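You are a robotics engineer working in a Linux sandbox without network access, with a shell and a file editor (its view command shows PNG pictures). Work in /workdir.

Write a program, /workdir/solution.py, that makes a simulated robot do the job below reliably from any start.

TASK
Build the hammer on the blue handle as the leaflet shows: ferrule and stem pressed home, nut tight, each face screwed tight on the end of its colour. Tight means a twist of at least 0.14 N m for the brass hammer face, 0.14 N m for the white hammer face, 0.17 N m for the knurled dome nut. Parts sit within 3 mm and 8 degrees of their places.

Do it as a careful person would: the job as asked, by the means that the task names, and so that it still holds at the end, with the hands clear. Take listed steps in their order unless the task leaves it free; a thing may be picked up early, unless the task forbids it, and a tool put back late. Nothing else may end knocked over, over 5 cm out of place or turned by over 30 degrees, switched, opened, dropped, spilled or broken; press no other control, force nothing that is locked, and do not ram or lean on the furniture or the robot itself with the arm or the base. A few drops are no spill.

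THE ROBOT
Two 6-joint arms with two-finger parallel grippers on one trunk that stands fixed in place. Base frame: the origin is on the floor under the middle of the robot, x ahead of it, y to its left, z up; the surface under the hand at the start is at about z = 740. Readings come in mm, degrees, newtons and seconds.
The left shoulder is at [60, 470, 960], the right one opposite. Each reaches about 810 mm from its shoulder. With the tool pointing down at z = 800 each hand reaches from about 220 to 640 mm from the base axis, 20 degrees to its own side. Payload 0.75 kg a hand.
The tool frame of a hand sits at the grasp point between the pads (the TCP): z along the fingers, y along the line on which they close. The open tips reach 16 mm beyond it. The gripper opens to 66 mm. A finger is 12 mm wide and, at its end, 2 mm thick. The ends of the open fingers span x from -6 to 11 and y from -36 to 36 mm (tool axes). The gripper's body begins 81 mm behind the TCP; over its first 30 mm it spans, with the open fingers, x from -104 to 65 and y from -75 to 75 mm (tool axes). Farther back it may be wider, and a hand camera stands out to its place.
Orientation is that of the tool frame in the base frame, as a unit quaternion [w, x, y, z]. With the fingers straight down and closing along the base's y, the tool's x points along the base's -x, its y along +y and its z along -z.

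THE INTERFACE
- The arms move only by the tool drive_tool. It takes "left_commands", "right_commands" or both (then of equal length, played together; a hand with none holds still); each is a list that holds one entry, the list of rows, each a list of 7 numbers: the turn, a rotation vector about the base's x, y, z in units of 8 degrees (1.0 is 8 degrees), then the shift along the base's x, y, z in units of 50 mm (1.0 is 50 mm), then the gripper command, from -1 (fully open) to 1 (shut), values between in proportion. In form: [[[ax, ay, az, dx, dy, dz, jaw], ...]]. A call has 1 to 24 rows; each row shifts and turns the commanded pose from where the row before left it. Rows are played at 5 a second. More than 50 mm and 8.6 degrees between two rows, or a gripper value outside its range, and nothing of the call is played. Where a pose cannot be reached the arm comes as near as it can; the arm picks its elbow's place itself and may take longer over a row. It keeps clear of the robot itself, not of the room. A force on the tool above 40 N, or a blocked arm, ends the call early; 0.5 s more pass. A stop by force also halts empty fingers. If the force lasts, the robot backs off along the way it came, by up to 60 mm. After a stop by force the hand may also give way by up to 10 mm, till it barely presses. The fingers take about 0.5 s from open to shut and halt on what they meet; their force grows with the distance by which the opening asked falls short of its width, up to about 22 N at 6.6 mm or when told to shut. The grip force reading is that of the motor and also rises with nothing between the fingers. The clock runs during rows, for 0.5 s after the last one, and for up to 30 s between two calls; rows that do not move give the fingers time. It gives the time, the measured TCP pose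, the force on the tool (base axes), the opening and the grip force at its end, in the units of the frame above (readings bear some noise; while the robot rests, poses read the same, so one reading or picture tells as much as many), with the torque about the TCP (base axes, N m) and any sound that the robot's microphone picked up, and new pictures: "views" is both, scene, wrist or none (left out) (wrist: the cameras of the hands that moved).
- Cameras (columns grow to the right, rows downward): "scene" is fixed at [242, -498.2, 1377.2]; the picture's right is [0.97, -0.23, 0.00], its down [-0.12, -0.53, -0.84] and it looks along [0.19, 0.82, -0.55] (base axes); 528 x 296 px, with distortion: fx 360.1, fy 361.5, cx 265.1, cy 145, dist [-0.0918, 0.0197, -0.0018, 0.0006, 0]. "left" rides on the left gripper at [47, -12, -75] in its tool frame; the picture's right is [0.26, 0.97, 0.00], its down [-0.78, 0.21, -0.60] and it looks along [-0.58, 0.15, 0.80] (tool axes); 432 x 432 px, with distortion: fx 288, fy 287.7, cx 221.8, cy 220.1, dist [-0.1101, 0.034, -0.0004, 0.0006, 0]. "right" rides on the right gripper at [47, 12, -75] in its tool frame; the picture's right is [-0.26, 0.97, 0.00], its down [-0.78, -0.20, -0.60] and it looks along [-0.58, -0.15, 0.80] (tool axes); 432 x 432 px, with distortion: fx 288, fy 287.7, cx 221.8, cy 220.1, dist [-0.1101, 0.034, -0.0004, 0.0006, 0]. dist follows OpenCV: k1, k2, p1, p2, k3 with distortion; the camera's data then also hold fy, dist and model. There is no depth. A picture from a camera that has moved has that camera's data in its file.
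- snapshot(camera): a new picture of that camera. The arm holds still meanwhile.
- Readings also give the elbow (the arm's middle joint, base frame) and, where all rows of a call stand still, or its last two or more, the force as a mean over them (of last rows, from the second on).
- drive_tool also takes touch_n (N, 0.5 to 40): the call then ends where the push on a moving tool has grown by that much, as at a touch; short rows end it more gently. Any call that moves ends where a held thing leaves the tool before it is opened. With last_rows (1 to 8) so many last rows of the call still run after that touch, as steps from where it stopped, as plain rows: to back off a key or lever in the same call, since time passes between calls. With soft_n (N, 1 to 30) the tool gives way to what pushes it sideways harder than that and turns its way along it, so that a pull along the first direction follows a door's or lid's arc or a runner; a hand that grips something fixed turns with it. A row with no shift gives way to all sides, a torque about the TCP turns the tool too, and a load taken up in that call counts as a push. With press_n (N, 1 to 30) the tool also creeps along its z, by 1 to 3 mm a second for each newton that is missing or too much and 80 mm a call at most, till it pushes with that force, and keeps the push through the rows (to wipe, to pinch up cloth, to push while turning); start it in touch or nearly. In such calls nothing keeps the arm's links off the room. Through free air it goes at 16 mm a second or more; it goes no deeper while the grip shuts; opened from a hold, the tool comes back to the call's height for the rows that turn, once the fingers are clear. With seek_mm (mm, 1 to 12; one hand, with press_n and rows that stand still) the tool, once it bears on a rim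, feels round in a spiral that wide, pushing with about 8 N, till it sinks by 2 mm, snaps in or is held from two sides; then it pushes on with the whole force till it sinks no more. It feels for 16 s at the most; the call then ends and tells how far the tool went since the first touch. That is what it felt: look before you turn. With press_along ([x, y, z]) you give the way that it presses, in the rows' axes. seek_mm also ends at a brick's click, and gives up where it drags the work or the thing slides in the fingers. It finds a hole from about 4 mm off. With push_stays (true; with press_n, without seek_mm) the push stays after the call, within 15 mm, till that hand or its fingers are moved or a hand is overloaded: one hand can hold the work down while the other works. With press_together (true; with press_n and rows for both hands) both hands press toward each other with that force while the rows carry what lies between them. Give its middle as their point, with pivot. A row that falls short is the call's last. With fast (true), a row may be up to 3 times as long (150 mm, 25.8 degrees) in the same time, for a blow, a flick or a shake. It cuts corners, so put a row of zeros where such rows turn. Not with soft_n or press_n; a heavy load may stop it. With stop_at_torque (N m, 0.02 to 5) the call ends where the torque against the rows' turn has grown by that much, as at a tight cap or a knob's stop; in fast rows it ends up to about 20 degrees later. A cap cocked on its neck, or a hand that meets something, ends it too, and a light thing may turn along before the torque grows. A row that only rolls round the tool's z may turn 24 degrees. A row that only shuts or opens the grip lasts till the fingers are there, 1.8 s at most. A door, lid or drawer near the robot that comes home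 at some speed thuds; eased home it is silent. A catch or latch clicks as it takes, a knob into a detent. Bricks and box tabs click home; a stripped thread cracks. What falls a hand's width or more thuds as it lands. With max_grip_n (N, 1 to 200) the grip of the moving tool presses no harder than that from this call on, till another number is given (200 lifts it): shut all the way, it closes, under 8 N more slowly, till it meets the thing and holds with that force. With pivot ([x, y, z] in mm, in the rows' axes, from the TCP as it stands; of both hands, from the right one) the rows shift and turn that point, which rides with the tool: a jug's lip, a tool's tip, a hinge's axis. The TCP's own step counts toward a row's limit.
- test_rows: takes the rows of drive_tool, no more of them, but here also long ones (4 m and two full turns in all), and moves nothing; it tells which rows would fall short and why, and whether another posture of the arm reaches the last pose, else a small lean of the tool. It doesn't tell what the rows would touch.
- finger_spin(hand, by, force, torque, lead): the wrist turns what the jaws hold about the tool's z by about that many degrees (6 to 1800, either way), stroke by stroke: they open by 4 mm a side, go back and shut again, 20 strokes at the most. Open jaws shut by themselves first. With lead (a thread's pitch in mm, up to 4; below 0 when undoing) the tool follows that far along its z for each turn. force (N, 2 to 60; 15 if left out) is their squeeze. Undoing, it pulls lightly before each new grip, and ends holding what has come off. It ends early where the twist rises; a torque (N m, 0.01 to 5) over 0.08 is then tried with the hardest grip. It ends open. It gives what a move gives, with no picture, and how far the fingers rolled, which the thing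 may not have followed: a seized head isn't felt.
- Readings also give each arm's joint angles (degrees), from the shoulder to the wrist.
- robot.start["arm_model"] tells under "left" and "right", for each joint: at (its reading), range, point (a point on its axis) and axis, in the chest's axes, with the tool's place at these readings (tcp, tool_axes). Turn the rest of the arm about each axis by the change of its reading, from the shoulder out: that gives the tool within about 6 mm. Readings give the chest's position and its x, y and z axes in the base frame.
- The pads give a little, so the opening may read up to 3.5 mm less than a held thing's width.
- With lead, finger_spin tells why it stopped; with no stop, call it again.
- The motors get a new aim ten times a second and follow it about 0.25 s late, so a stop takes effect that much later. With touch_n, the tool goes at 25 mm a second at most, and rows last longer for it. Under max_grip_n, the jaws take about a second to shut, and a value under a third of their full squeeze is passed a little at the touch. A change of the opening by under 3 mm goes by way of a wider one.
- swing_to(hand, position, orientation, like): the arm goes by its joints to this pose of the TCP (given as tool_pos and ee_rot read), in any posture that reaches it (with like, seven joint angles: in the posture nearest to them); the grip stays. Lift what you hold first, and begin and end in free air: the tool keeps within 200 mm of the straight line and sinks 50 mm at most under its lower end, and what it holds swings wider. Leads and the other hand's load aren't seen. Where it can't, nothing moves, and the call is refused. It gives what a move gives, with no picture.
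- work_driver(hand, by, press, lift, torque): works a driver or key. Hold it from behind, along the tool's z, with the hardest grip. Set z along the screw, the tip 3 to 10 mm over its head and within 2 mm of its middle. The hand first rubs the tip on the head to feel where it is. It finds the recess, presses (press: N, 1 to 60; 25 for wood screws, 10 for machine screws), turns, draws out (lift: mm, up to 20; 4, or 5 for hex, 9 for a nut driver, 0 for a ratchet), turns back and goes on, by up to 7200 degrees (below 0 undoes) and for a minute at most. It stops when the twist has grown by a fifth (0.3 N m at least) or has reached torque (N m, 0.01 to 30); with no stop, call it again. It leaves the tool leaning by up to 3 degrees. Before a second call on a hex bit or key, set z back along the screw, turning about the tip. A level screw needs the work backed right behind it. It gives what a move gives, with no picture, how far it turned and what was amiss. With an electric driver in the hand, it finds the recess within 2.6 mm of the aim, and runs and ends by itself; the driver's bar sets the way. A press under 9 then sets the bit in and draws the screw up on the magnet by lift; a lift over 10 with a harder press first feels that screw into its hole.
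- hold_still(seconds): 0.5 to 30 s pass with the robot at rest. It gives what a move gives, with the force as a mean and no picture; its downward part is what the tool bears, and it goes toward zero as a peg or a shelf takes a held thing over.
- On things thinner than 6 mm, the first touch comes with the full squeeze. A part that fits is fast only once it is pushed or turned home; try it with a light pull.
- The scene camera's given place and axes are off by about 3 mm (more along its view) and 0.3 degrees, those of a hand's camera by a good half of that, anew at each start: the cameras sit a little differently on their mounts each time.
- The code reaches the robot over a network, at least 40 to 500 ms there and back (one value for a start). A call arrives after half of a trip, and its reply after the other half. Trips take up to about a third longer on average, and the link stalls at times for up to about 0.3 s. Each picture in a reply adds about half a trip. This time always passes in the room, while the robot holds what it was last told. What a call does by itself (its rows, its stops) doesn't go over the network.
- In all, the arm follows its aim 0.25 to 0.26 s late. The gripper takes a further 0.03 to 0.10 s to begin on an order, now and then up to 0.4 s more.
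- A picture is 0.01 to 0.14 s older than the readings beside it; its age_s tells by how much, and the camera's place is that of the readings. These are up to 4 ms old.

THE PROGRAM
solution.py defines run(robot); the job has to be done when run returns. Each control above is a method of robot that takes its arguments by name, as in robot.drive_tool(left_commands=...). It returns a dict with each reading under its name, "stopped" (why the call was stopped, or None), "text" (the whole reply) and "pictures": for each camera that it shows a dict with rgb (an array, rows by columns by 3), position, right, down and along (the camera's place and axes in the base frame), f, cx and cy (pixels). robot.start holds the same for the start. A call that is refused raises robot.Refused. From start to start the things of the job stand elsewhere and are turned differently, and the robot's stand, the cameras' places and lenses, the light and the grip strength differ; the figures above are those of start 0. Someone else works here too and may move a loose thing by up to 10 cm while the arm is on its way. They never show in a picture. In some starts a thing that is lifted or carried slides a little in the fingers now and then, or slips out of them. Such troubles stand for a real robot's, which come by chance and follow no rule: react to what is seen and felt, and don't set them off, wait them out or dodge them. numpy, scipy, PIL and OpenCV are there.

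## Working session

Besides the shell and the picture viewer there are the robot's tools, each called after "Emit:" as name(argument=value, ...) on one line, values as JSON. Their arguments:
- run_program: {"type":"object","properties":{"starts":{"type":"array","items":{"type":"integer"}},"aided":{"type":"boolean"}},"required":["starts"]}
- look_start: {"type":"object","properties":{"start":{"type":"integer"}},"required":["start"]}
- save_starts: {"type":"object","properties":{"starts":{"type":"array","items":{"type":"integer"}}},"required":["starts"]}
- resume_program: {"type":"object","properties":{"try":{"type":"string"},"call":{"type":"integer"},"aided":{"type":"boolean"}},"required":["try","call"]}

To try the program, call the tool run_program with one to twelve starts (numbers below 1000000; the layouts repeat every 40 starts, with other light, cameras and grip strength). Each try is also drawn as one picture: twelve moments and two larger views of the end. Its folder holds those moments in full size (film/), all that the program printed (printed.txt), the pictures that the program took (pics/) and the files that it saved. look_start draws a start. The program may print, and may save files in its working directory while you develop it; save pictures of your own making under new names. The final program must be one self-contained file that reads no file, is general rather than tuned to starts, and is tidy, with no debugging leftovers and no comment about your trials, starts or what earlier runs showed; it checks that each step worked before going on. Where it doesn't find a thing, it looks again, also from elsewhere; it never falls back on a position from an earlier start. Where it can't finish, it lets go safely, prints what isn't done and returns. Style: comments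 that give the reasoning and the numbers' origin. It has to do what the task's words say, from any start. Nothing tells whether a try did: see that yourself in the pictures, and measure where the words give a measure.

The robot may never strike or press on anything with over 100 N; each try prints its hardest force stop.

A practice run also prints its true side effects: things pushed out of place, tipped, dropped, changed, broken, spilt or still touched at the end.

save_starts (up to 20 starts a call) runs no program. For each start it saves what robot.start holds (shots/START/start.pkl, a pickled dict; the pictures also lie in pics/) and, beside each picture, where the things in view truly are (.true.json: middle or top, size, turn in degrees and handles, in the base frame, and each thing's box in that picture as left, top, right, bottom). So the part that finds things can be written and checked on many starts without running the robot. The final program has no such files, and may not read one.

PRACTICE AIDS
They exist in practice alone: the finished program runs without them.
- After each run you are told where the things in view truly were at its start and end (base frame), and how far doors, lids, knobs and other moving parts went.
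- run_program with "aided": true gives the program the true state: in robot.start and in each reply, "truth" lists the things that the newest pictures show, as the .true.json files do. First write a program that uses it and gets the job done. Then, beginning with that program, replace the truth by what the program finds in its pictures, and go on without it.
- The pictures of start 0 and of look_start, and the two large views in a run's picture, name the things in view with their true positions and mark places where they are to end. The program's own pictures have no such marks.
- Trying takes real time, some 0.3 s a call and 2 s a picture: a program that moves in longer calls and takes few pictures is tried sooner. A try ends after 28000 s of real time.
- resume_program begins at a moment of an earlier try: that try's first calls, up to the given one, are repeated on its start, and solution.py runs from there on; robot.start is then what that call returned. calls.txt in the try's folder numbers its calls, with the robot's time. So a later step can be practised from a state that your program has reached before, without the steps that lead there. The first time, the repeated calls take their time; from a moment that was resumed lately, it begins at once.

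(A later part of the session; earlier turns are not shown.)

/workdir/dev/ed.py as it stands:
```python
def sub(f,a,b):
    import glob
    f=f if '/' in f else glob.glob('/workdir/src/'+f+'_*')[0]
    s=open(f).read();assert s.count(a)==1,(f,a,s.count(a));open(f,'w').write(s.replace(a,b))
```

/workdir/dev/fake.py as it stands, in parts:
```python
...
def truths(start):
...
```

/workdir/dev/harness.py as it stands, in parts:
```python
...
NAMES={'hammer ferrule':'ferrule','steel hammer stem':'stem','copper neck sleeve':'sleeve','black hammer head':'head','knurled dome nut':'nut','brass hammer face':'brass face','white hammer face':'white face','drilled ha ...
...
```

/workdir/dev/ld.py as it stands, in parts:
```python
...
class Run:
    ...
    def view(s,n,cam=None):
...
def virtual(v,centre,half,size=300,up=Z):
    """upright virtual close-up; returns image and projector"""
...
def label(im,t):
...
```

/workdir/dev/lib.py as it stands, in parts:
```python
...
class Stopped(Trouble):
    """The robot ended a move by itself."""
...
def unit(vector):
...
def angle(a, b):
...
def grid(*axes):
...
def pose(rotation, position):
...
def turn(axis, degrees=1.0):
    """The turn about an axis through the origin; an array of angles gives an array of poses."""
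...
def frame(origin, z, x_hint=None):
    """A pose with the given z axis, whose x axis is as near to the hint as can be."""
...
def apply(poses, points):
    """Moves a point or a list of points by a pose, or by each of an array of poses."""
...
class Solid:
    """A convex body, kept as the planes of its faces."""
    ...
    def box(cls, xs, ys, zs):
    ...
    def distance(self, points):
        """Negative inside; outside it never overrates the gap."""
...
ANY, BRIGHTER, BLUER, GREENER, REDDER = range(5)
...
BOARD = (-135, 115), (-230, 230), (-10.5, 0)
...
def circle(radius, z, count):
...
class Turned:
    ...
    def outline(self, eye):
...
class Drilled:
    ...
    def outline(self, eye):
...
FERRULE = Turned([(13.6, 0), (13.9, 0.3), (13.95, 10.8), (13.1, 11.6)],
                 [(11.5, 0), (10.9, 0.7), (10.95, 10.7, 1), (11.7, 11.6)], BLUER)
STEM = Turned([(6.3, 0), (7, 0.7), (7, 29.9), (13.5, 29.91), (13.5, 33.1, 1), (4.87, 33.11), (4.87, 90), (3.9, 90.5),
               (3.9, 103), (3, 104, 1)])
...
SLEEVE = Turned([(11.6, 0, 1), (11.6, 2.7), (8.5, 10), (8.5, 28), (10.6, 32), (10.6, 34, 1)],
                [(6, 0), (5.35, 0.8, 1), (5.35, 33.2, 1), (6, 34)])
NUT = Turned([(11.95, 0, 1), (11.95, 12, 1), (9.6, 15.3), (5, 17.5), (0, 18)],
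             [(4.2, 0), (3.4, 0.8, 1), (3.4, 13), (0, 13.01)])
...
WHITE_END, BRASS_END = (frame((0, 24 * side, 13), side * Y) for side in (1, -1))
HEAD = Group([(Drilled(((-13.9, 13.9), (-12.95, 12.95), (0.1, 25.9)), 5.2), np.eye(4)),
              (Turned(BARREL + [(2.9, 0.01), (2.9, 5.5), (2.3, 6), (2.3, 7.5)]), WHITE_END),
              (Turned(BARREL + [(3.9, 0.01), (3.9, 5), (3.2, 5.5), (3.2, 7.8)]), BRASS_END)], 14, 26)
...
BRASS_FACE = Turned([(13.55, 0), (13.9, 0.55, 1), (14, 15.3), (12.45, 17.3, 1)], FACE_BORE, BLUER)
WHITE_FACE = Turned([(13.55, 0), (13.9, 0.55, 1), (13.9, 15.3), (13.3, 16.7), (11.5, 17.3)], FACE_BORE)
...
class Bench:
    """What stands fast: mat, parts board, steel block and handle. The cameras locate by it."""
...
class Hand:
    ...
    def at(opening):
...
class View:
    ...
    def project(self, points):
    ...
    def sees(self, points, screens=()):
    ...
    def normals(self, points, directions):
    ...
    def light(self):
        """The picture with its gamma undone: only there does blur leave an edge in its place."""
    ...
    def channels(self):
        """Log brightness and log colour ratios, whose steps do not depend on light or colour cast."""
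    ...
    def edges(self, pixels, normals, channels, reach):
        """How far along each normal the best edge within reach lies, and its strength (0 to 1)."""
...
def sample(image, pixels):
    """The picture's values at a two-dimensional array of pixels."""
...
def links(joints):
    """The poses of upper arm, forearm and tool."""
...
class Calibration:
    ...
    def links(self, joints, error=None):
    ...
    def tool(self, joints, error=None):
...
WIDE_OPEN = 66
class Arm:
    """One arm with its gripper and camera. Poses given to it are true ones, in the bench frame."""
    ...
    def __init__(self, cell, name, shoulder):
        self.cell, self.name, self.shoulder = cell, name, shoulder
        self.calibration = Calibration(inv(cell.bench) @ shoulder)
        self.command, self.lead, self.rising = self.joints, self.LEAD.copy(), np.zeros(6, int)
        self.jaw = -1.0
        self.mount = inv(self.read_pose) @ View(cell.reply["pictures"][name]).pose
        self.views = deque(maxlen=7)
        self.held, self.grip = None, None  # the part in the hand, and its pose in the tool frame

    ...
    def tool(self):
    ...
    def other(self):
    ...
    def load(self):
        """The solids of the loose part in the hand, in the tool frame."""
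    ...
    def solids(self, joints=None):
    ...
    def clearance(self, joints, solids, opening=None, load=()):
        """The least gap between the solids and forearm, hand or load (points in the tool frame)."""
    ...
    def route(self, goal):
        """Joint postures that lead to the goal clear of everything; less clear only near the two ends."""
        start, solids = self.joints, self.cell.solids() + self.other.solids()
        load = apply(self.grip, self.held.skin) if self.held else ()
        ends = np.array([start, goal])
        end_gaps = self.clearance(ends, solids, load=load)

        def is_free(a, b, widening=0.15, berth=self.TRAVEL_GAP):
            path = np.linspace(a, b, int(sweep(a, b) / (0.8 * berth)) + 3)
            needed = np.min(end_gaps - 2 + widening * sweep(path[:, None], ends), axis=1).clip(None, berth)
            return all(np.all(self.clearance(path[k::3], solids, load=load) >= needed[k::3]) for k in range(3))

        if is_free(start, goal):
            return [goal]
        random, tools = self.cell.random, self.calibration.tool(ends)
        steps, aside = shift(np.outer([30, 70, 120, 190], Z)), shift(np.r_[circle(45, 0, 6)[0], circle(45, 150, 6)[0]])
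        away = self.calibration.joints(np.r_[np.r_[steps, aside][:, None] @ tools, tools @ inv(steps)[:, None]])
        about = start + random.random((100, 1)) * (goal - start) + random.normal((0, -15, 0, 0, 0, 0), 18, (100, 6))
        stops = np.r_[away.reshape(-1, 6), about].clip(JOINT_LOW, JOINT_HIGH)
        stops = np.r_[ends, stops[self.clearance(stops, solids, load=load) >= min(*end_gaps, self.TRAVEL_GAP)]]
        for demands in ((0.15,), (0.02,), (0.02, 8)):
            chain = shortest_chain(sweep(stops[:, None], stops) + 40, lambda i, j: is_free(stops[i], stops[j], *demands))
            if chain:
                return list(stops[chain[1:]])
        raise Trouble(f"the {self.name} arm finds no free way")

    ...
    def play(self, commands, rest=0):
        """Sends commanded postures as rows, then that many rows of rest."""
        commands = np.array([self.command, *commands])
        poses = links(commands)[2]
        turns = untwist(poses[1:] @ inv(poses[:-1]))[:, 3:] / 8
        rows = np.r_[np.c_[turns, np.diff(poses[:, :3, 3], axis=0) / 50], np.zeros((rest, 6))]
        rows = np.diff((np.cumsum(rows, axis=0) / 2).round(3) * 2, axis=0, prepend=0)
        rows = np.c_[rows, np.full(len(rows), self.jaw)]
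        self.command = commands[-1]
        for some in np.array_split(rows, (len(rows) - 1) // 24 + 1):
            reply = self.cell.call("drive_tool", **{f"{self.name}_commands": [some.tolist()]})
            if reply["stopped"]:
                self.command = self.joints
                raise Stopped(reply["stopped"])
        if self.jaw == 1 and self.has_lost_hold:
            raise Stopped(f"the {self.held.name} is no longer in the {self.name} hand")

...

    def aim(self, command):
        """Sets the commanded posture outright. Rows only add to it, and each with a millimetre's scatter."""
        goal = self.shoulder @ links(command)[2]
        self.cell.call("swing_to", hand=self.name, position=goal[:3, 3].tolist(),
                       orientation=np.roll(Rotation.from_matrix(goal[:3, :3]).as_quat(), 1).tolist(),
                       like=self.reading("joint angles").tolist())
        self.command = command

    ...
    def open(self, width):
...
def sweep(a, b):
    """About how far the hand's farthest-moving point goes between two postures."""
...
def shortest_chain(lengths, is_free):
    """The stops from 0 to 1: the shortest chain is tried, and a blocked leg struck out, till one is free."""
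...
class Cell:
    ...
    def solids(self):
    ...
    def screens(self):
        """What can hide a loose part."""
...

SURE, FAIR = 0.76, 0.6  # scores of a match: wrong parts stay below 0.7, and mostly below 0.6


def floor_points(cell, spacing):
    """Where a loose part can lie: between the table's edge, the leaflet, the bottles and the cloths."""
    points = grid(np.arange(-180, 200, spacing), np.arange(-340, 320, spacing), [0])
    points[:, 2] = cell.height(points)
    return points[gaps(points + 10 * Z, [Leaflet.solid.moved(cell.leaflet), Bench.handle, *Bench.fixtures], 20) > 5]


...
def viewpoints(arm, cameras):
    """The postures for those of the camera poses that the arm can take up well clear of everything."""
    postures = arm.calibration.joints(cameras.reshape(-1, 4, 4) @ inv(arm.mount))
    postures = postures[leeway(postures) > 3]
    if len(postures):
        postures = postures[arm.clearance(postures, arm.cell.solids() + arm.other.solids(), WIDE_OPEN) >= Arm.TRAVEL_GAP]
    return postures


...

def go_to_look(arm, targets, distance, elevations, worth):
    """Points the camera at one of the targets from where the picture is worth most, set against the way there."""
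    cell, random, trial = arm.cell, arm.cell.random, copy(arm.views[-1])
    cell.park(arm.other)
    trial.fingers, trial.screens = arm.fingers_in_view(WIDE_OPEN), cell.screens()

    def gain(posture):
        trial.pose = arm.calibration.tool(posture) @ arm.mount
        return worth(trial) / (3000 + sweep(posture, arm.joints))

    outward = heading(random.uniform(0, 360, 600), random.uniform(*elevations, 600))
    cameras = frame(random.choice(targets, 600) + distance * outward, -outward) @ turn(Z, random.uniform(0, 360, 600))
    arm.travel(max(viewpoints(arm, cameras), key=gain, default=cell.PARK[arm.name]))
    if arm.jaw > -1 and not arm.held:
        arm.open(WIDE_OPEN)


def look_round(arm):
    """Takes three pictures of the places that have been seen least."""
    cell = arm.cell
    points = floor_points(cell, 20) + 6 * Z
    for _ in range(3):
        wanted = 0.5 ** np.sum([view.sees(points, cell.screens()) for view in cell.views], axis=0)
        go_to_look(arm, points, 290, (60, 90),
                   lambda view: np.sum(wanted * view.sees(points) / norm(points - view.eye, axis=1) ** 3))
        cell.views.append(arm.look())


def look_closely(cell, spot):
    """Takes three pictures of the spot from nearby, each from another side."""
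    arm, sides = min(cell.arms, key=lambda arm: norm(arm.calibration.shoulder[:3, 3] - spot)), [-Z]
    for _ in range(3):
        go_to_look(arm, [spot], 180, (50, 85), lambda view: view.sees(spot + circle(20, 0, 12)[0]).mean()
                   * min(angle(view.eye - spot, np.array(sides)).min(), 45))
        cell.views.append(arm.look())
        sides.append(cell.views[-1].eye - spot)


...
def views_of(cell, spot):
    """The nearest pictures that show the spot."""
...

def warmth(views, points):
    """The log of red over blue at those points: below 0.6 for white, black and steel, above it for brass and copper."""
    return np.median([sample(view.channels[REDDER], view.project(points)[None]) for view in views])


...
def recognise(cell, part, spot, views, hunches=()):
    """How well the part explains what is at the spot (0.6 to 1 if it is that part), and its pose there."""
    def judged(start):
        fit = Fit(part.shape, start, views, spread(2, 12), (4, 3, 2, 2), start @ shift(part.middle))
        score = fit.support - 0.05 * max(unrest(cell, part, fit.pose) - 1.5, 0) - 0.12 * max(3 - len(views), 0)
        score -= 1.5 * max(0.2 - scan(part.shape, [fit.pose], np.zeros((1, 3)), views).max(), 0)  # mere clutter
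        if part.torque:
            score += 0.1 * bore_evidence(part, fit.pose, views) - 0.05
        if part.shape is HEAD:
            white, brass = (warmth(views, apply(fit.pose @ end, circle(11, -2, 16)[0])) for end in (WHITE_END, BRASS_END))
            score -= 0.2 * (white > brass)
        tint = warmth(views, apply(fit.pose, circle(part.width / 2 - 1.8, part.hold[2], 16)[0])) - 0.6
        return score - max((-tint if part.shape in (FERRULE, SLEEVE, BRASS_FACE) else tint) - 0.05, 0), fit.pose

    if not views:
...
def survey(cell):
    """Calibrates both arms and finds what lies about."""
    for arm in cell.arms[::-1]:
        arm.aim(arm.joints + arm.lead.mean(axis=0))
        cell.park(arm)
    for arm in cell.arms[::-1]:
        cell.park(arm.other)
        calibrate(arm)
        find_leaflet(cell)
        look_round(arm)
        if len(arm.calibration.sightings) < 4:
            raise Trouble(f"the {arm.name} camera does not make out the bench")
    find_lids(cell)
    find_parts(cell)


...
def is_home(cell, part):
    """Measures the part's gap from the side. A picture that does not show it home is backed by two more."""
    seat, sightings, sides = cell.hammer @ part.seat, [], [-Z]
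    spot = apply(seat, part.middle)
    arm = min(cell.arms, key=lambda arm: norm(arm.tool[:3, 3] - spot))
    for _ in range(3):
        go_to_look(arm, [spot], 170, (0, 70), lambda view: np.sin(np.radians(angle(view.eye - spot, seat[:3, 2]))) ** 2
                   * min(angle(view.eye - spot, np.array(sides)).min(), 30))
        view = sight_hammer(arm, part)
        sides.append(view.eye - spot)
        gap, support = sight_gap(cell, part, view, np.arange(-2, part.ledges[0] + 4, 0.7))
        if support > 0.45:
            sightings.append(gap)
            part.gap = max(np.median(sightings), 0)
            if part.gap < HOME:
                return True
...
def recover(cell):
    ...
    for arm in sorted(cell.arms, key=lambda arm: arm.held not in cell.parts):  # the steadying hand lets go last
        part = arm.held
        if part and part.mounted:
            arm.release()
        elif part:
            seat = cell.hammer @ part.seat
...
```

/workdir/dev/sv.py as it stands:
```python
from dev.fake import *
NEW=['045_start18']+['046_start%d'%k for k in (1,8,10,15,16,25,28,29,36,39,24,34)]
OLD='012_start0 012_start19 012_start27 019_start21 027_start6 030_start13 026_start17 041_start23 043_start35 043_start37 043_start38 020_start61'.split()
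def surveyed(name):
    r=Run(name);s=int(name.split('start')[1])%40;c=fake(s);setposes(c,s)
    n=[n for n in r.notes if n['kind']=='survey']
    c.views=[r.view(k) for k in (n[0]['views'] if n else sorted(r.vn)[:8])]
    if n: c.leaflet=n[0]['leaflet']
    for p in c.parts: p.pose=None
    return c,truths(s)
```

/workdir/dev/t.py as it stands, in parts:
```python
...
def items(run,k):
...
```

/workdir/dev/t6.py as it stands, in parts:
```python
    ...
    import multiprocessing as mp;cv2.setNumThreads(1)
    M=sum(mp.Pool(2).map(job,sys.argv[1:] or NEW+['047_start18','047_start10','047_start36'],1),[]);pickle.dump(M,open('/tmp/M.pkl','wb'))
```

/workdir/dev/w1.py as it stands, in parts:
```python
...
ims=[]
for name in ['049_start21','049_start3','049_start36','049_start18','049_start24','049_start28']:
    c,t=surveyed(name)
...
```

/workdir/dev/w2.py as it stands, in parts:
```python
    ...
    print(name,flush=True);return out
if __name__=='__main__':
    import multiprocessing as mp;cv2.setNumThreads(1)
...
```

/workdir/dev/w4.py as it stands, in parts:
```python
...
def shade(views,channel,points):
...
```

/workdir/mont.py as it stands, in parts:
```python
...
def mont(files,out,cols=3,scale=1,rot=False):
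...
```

View /workdir/v/a.png

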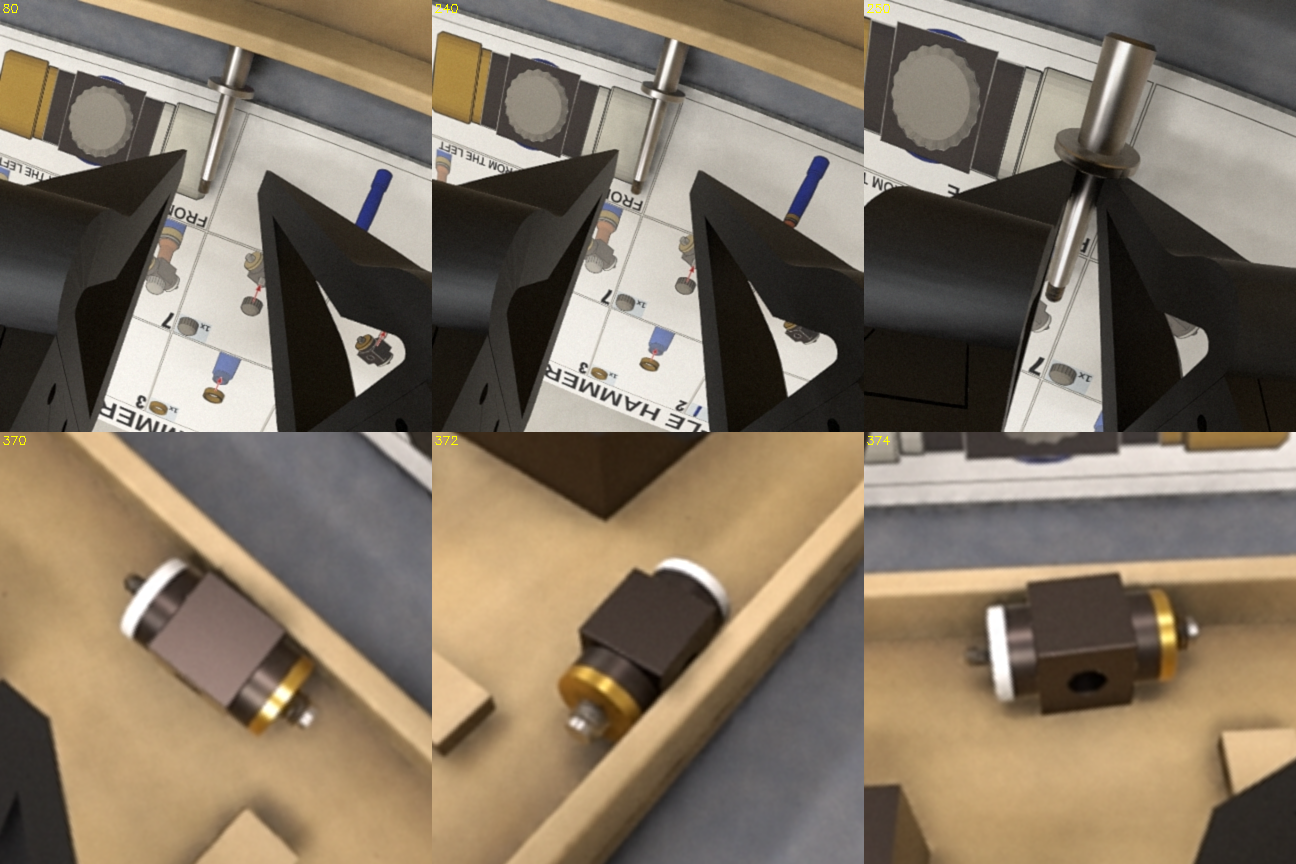

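```bash
cd /workdir && cat > dev/w7.py <<'EOF'
import sys; sys.path.insert(0,'/workdir/dev')
from dev.fake import *
D={}
for s in range(40):
    for k,t in truths(s).items():
        if k not in NAMES.values(): D.setdefault(k,[]).append(np.r_[t['c'],t['size']])
for k,v in D.items(): v=np.array(v);print(k,len(v),v.min(0)[:3].round(),v.max(0)[:3].round(),v[0,3:])
ims=[cv2.imread(f'/workdir/shots/{s}/pics/000_scene.png') for s in (0,15,36,21)]
mont(ims,'v/a.png',2,1.3,0)
EOF
rm -f v/*; python3 dev/w7.py
```

```text
Traceback (most recent call last):
  File "/workdir/dev/w7.py", line 6, in <module>
    if k not in NAMES.values(): D.setdefault(k,[]).append(np.r_[t['c'],t['size']])
                                                                       ~^^^^^^^^
KeyError: 'size'
```

View /workdir/v/a.png

```text
The path /workdir/v/a.png does not exist. Please provide a valid path.
```

```bash
cd /workdir && sed -i "s/t\['size'\]\]/t.get('size',[0,0,0])]/" dev/w7.py; python3 dev/w7.py
```

```text
orange tin lid 38 [ -85. -317.   -7.] [  28. -300.   -7.] [52. 52. 14.]
hammer parts board 40 [-10.   0.   7.] [-10.   0.   7.] [460. 250.  38.]
small wax tin 38 [ -85. -390.    4.] [   5. -390.    4.] [47. 47. 36.]
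polish bottle 24 [ -85. -470.   29.] [   5. -470.   29.] [34. 34. 87.]
yellow duster 17 [-43. 432.   7.] [-42. 432.   7.] [0. 0. 0.]
pink cloth 2 [201. 379.  10.] [201. 379.  10.] [0. 0. 0.]
hammer leaflet 12 [236. -17. 121.] [274.  19. 121.] [420. 193. 265.]
orange t-shirt 2 [  70. -749.   -2.] [  70. -749.   -2.] [0. 0. 0.]
brown polish stand 2 [ 105. -411.    1.] [ 105. -411.    1.] [252.  66.  30.]
```

View /workdir/v/a.png

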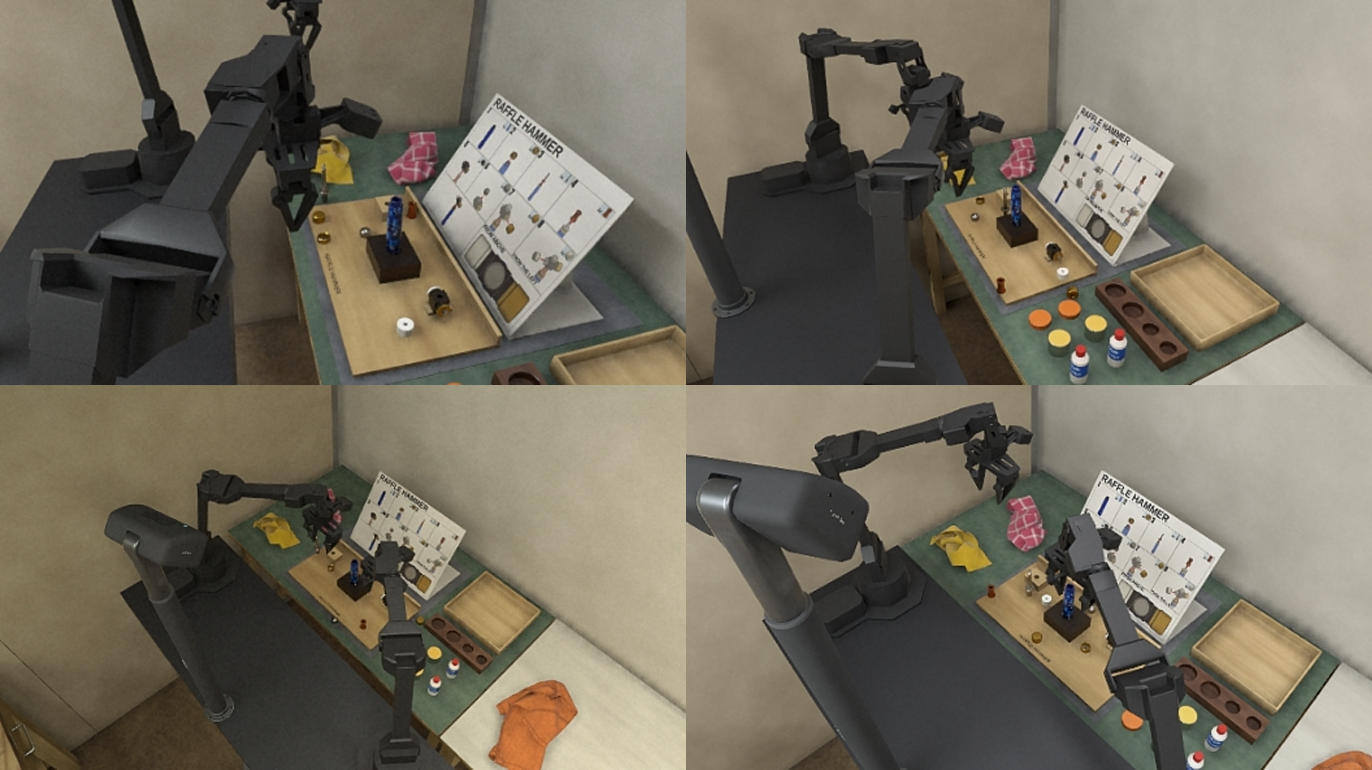

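```bash
cd /workdir && grep -h "call " runs/04[7-9]*/dbg.txt | sed 's/^\[[0-9]*\]//; s/[0-9.-]\+/N/g' | cut -c1-210 | sort | uniq -c | sort -rn | head -14; grep -n "class Trouble" -A8 src/a_geometry.py; sed -n '/^class Solid/,$p' src/a_geometry.py | grep -n "def \|\"\"\""; sed -n '/^class Bench/,/def outline/p' src/b_shapes.py
```

```text
     41     call drive_tool {} stopped= None heard: snap
      3     call drive_tool {} stopped= None left hand out of reach, approached as far as the arm can: row N (row N: the arm is stretched; short by N mm and N degrees)
      3     call drive_tool {} stopped= None left hand out of reach, approached as far as the arm can: row N (row N: joint N at its end (N is at the shoulder); short by N mm and N degrees)
      1  Traceback (most recent call last):
      1     call drive_tool {} stopped= stopped in row N (right hand): the held thing left the tool; the commanded pose is now the measured one stopped in row N (right hand): the held thing left the tool; the commanded
      1     call drive_tool {} stopped= stopped in row N (left hand): the held thing left the tool; the commanded pose is now the measured one stopped in row N (left hand): the held thing left the tool; the commanded p
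      1     call drive_tool {} stopped= stopped in row N (left hand): the held thing left the tool; the commanded pose is now the measured one heard: thud | stopped in row N (left hand): the held thing left the tool; t
      1     call drive_tool {} stopped= stopped in row N (left hand): the force on the tool passed its limit at N N (the readings are from after the stop); the commanded pose is now the measured one heard: thud | stopp
      1     call drive_tool {} stopped= None right hand out of reach, approached as far as the arm can: row N (row N: the arm is stretched; short by N mm and N degrees)
      1     call drive_tool {} stopped= None left hand out of reach, approached as far as the arm can: row N (row N: the arm would meet the other arm; short by N mm and N degrees)
      1     call drive_tool {} stopped= None heard: thud, thud
21:class Trouble(Exception):
22-    """A step did not work; the message says what was seen or felt."""
23-
24-
25-class Stopped(Trouble):
26-    """The robot ended a move by itself."""
27-
28-
29-# ------------------------------------------------------------------------------------ geometry
2:    """A convex body, kept as the planes of its faces."""
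4:    def __init__(self, corners):
9:    def box(cls, xs, ys, zs):
13:    def cylinder(cls, radius, zs, x=0.0, y=0.0):
17:    def moved(self, by):
22:    def distance(self, points):
23:        """Negative inside; outside it never overrates the gap."""
27:    def hides(self, eye, points, grow=0.0):
28:        """Which of the sight lines from the eye to the points pass through the body."""
37:    def skin(self, spacing):
38:        """Points about that far apart all over the surface, the corners among them."""
49:def gaps(points, solids, limit):
50:    """The distance from each point to the nearest of the solids, up to the limit."""
class Bench:
    """What stands fast: mat, parts board, steel block and handle. The cameras locate by it."""
    board, lip, block = Solid.box(*BOARD), Solid.box(*LIP), Solid.box(*BLOCK)
    handle = Solid.cylinder(15, (36, 141))
    neck = Solid.cylinder(11, (141, HANDLE_TOP))
    table, mat = Solid.box((-177, 500), (-900, 900), (-60, TABLE_Z)), Solid.box(*MAT)
    holder, rest = Solid.box(*HOLDER), Solid.box(*REST)
    wall = Solid.box((-900, 900), (570, 700), (-60, 900))
    bottles, cloths = Solid.box((-130, 400), (-900, -350), (-60, 80)), Solid.box((-130, 400), (320, 900), (-60, 55))
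    trays, rag = Solid.box((68, 400), (-900, -284), (-60, 20)), Solid.box((120, 400), (275, 900), (-60, 35))
    floors = [table, mat, board, rest]
    fixtures = [lip, block, holder, wall, bottles, cloths, trays, rag]

    @classmethod
    def outline(cls, eye):
```

```bash
cd /workdir && cat > dev/ortho.py <<'EOF'
import sys; sys.path.insert(0,'/workdir/dev')
from ld import *
def ortho(r,ns,z=-8):
    ys,xs=np.arange(560,-560,-1.),np.arange(330,-200,-1.)
    P=grid(xs,ys,[z]);best=np.full(len(P),-9.);out=np.zeros((len(P),3),np.uint8)
    for n in ns:
        v=r.view(n);q=unit(v.eye-P)[:,2];k=v.sees(P)&(q>best);px=np.rint(v.project(P[k])).astype(int);out[k]=v.rgb[px[:,1],px[:,0],::-1];best[k]=q[k]
    im=out.reshape(len(xs),len(ys),3).copy()
    for y in range(-500,501,100): cv2.putText(im,str(y),(560-y,12),0,.4,(0,255,255));im[::6,560-y]=255
    for x in range(-100,301,100): im[330-x,::6]=255
    return im
if __name__=='__main__':
    ims=[]
    for a in sys.argv[1:]:
        name,lo,hi=a.split(':');r=Run(name);ims.append(ortho(r,[n for n in sorted(r.vn) if int(lo)<=n<=int(hi)]))
    cv2.imwrite('/workdir/v/a.png',np.vstack(ims))
EOF
rm -f v/*; python3 dev/ortho.py 049_start36:46:170 049_start21:0:120
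```

```text
(no output)
```

View /workdir/v/a.png

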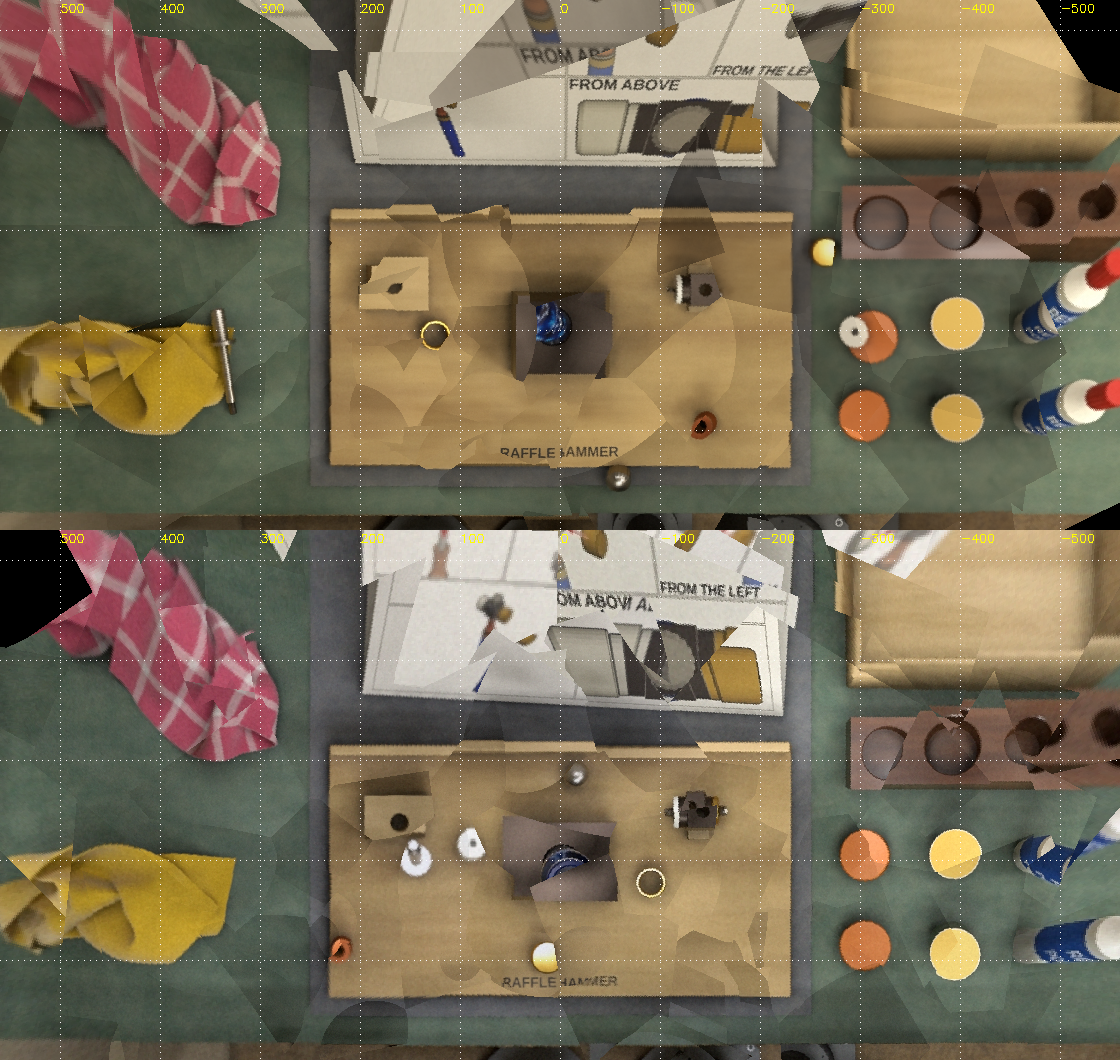

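```bash
cd /workdir && cat > /tmp/e1.py <<'EOF'
import sys; sys.path.insert(0,'/workdir/dev')
from ed import sub
sub('b','''    bottles, cloths = Solid.box((-130, 400), (-900, -350), (-60, 80)), Solid.box((-130, 400), (320, 900), (-60, 55))
    trays, rag = Solid.box((68, 400), (-900, -284), (-60, 20)), Solid.box((120, 400), (275, 900), (-60, 35))
    floors = [table, mat, board, rest]
    fixtures = [lip, block, holder, wall, bottles, cloths, trays, rag]
''','''    tins, bottles = Solid.box((-120, 400), (-900, -362), (-60, 35)), Solid.box((-120, 400), (-900, -440), (-60, 80))
    trays = Solid.box((68, 400), (-900, -284), (-60, 20))
    duster, rag = Solid.box((-120, 400), (375, 900), (-60, 40)), Solid.box((120, 400), (280, 900), (-60, 35))
    floors = [table, mat, board, rest]
    fixtures = [lip, block, holder, wall, tins, bottles, trays, duster, rag]
    unseen = Solid.box((-177, 200), (-360, 360), (-60, 88))  # a travel gap above it clears the stem, wherever that stands
''')
sub('e','''        self.command, self.lead, self.rising = self.joints, self.LEAD.copy(), np.zeros(6, int)
''','''        self.command = None  # the posture that the robot was told to take up; None while that is unknown
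        self.lead, self.rising = self.LEAD.copy(), np.zeros(6, int)
''')
sub('e','''        ends = np.array([start, goal])
''','''        ends = np.array([start, goal])
        solids += [Bench.unseen] * bool(self.clearance(ends, [Bench.unseen], load=load).min() >= self.TRAVEL_GAP - 3)
''')
sub('e','''        stops = np.r_[ends, stops[self.clearance(stops, solids, load=load) >= min(*end_gaps, self.TRAVEL_GAP)]]
        for demands in ((0.15,), (0.02,), (0.02, 8)):
            chain = shortest_chain(sweep(stops[:, None], stops) + 40, lambda i, j: is_free(stops[i], stops[j], *demands))
''','''        stops = np.r_[ends, stops[self.clearance(stops, solids, load=load) >= min(*end_gaps, self.TRAVEL_GAP)]]
        off_bench = (self.calibration.tool(stops)[:, 0, 3] < BOARD[0][0]) & bool(self.held)  # no place to carry a part
        lengths = sweep(stops[:, None], stops) + 40 + 300 * (off_bench[:, None] | off_bench)
        for demands in ((0.15,), (0.02,), (0.02, 8)):
            chain = shortest_chain(lengths.copy(), lambda i, j: is_free(stops[i], stops[j], *demands))
''')
sub('e','''            if reply["stopped"]:
                self.command = self.joints
                raise Stopped(reply["stopped"])
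''','''            if reply["stopped"] or "out of reach" in reply["text"]:
                self.relax()
                raise Stopped(reply["stopped"] or f"the {self.name} arm fell short")
''')
sub('e','''    def aim(self, command):
        """Sets the commanded posture outright. Rows only add to it, and each with a millimetre's scatter."""
        goal = self.shoulder @ links(command)[2]
''','''    def relax(self):
        """Tells the arm to stay as it is. Rows only add to the commanded posture, so after a stop it is set outright."""
        self.command, command = None, self.joints + self.lead.mean(axis=0)
        goal = self.shoulder @ links(command)[2]
''')
sub('h','''        arm.aim(arm.joints + arm.lead.mean(axis=0))
''','')
sub('l','''        part = arm.held
        if part and part.mounted:''','''        part = arm.held
        if arm.command is None:
            arm.relax()
        if part and part.mounted:''')
sub('h','np.arange(-340, 320, spacing)','np.arange(-360, 370, spacing)')
sub('h','''    if len(postures):
        postures = postures[arm.clearance(postures, arm.cell.solids() + arm.other.solids(), WIDE_OPEN) >= Arm.TRAVEL_GAP]
    return postures
''','''    solids = arm.cell.solids() + arm.other.solids() + [Bench.unseen for part in arm.cell.missing if part.shape is STEM]
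    return postures[arm.clearance(postures, solids, WIDE_OPEN) >= Arm.TRAVEL_GAP] if len(postures) else postures
''')
sub('h','def go_to_look(arm, targets, distance, elevations, worth):','def go_to_look(arm, targets, distances, elevations, worth):')
sub('h','''    cameras = frame(random.choice(targets, 600) + distance * outward, -outward) @ turn(Z, random.uniform(0, 360, 600))
''','''    eyes = random.choice(targets, 600) + random.uniform(*distances, (600, 1)) * outward
    cameras = frame(eyes, -outward) @ turn(Z, random.uniform(0, 360, 600))
''')
sub('h','''    """Takes three pictures of the places that have been seen least."""''','''    """Takes three pictures of the places that have been seen least, those on and near the mat first."""''')
sub('h','''        wanted = 0.5 ** np.sum([view.sees(points, cell.screens()) for view in cell.views], axis=0)
        go_to_look(arm, points, 290, (60, 90),''','''        wanted = 0.5 ** (sum(view.sees(points, cell.screens()) for view in cell.views) + Bench.mat.distance(points) / 70)
        go_to_look(arm, points, (280, 300), (60, 90),''')
sub('h','''        go_to_look(arm, [spot], 180, (50, 85), lambda view: view.sees(spot + circle(20, 0, 12)[0]).mean()
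                   * min(angle(view.eye - spot, np.array(sides)).min(), 45))''','''        go_to_look(arm, [spot], (180, 260), (50, 85), lambda view: view.sees(spot + circle(20, 0, 12)[0]).mean()
                   * min(angle(view.eye - spot, np.array(sides)).min(), 45) / norm(view.eye - spot))''')
sub('j','go_to_look(arm, [spot], 170, (0, 70),','go_to_look(arm, [spot], (160, 180), (0, 70),')
sub('h','''def warmth(views, points):
    """The log of red over blue at those points: below 0.6 for white, black and steel, above it for brass and copper."""
    return np.median([sample(view.channels[REDDER], view.project(points)[None]) for view in views])
''','''def shade(views, channel, points):
    """By how much a colour channel is higher at the points than on the board, which shares their light."""
    steps = []
    for view in views:
        both = [view.project(some[view.sees(some)]) for some in (BOARD_POINTS, points)]
        if all(map(len, both)):
            steps += list(np.diff([np.percentile(sample(view.channels[channel], some[None]), 75) for some in both]))
    return np.median(steps or [0])


def miscolour(part, at, views):
    """By how much the colours speak against the part in that pose.

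    Brass and copper are at least 0.3 redder than the board, steel and white no redder at all.
    White is at least 0.22 brighter than the board, steel at most 0.1.
    """
    if part.shape is HEAD:
        white, brass = (shade(views, REDDER, apply(at @ end, circle(11, -2, 16)[0])) for end in (WHITE_END, BRASS_END))
        return 0.15 * (white > brass)
    surface = apply(at, np.concatenate([circle(radius, z, int(radius) + 1)[0] for radius, z in part.shape.stations]))
    red, bright = (shade(views, channel, surface) - 0.15 for channel in (REDDER, BRIGHTER))
    if part.shape in (FERRULE, SLEEVE, BRASS_FACE):
        return max(-red, 0)
    return max(red, 0, {NUT: bright, WHITE_FACE: -bright}.get(part.shape, 0))
''')
sub('h','''        if part.shape is HEAD:
            white, brass = (warmth(views, apply(fit.pose @ end, circle(11, -2, 16)[0])) for end in (WHITE_END, BRASS_END))
            score -= 0.2 * (white > brass)
        tint = warmth(views, apply(fit.pose, circle(part.width / 2 - 1.8, part.hold[2], 16)[0])) - 0.6
        return score - max((-tint if part.shape in (FERRULE, SLEEVE, BRASS_FACE) else tint) - 0.05, 0), fit.pose
''','''        return score - 1.5 * miscolour(part, fit.pose, views) if score > 0.2 else score, fit.pose
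''')
sub('h','''mostly below 0.6

''','''mostly below 0.6
BOARD_POINTS = grid(range(-125, 100, 25), range(-220, 221, 20), [0])

''')
EOF
python3 /tmp/e1.py && python3 build.py lib && sed -i "s/NEW+\['047_start18','047_start10','047_start36'\]/NEW+['049_start%d'%k for k in (3,21,36,18)]/" dev/t6.py && sed -i "s/(n\[0\]\['views'\] if n/(n[0]['views'][:14] if n/" dev/sv.py && OMP_NUM_THREADS=1 timeout 575 python3 dev/t6.py
```

```text
046 1  43s
045 18 ste 0.75 E2.4 T53/54 56s
046 8  36s
046 15 bra 0.72 E1.5 T89/90 47s
046 10 fer 0.72 E0.6 T1/0 ste 0.64 E2.2 T0/0 sle 0.71 E1.0 T0/0 98s
046 16 fer 0.76 E2.0 T3/0 63s
046 25 nut 0.76 E0.8 T179/180 58s
046 28 nut 0.71 E3.3 T42/35 53s
046 29  41s
046 39  35s
046 24 sle 0.68 E1.5 T95/96 52s
046 36 fer NONE ste 0.70 E1.0 T0/0 nut 0.64 E2.8 T36/34 bra 0.76 E0.7 T5/5 106s
046 34  36s
049 3 ste 0.76 E1.0 T0/0 sle NONE 60s
049 21 fer 0.73 E0.8 T0/0 58s
049 18 ste NONE 56s
049 36 fer 0.69 E0.4 T0/0 ste 0.66 E1.2 T0/0 nut 0.65 E3.4 T70/34 88s
```

```bash
cd /workdir && python3 - <<'EOF'
import pickle,numpy as np
M=pickle.load(open('/tmp/M.pkl','rb'))
for p in sorted({m[1] for m in M}):
    T={}
    for m in M:
        if m[1]==p and m[6]<6: T[m[0]]=max(T.get(m[0],0),m[2])
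    print(p,'true',np.sort(list(T.values())).round(2)[:7],'false',np.sort([m[2] for m in M if m[1]==p and m[6]>6])[::-1].round(2)[:6])
EOF
cat > dev/w8.py <<'EOF'
import sys; sys.path.insert(0,'/workdir/dev')
from dev.sv import *
ims=[]
for name in ['049_start3','049_start36','049_start24']:
    r=Run(name);c,t=surveyed(name);c.views=[r.view(n) for n in sorted(r.vn) if n<75]
    p=c.parts[0];vs=views_of(c,t['ferrule']['c'])[:4];s,at=recognise(c,p,t['ferrule']['c'],vs);print(s,at[:3,3])
    for v in vs:
        im,pr=virtual(v,t['ferrule']['c'],20,330);im=bright(im)
        P,D,C=p.shape.outline(apply(inv(at),v.eye));P=apply(at,P);D=D@at[:3,:3].T
        o,st=v.edges(v.project(P),v.normals(P,D),C,2);q=st*np.exp(-o*o/2)
        for (u,w),k,oo,ss in zip(pr(P),q,o,st): cv2.circle(im,(int(u),int(w)),1,(0,255,0) if k>.7 else (0,0,255) if ss<.7 else (255,0,0),-1)
        ims.append(label(im,name[9:]+' %d'%v.n))
mont(ims,'v/a.png',4,1,0)
EOF
rm -f v/*; python3 dev/w8.py
```

```text
brass face true [0.72 0.76 0.78 0.79 0.79 0.8  0.8 ] false [0.66 0.54 0.47 0.44 0.42]
ferrule true [0.58 0.69 0.72 0.73 0.76 0.76 0.77] false [0.65 0.64 0.62 0.62 0.61 0.59]
head true [0.81 0.81 0.84 0.84 0.84 0.85 0.85] false []
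nut true [0.64 0.65 0.71 0.76 0.77 0.81 0.83] false [0.67 0.58 0.55 0.54 0.52 0.52]
sleeve true [0.68 0.71 0.81 0.85 0.86 0.87 0.87] false [0.6  0.58 0.57 0.52 0.51 0.51]
stem true [0.64 0.66 0.7  0.75 0.76 0.77 0.8 ] false [0.55 0.47 0.42 0.42 0.41]
white face true [0.84 0.84 0.84 0.86 0.87 0.87 0.88] false [0.45]
0.5691718558724805 [-116.51  216.48    0.29]
0.6667552349918192 [ -3.29 127.5   11.38]
0.47178370351192056 [ 90.1  -50.     0.58]
```

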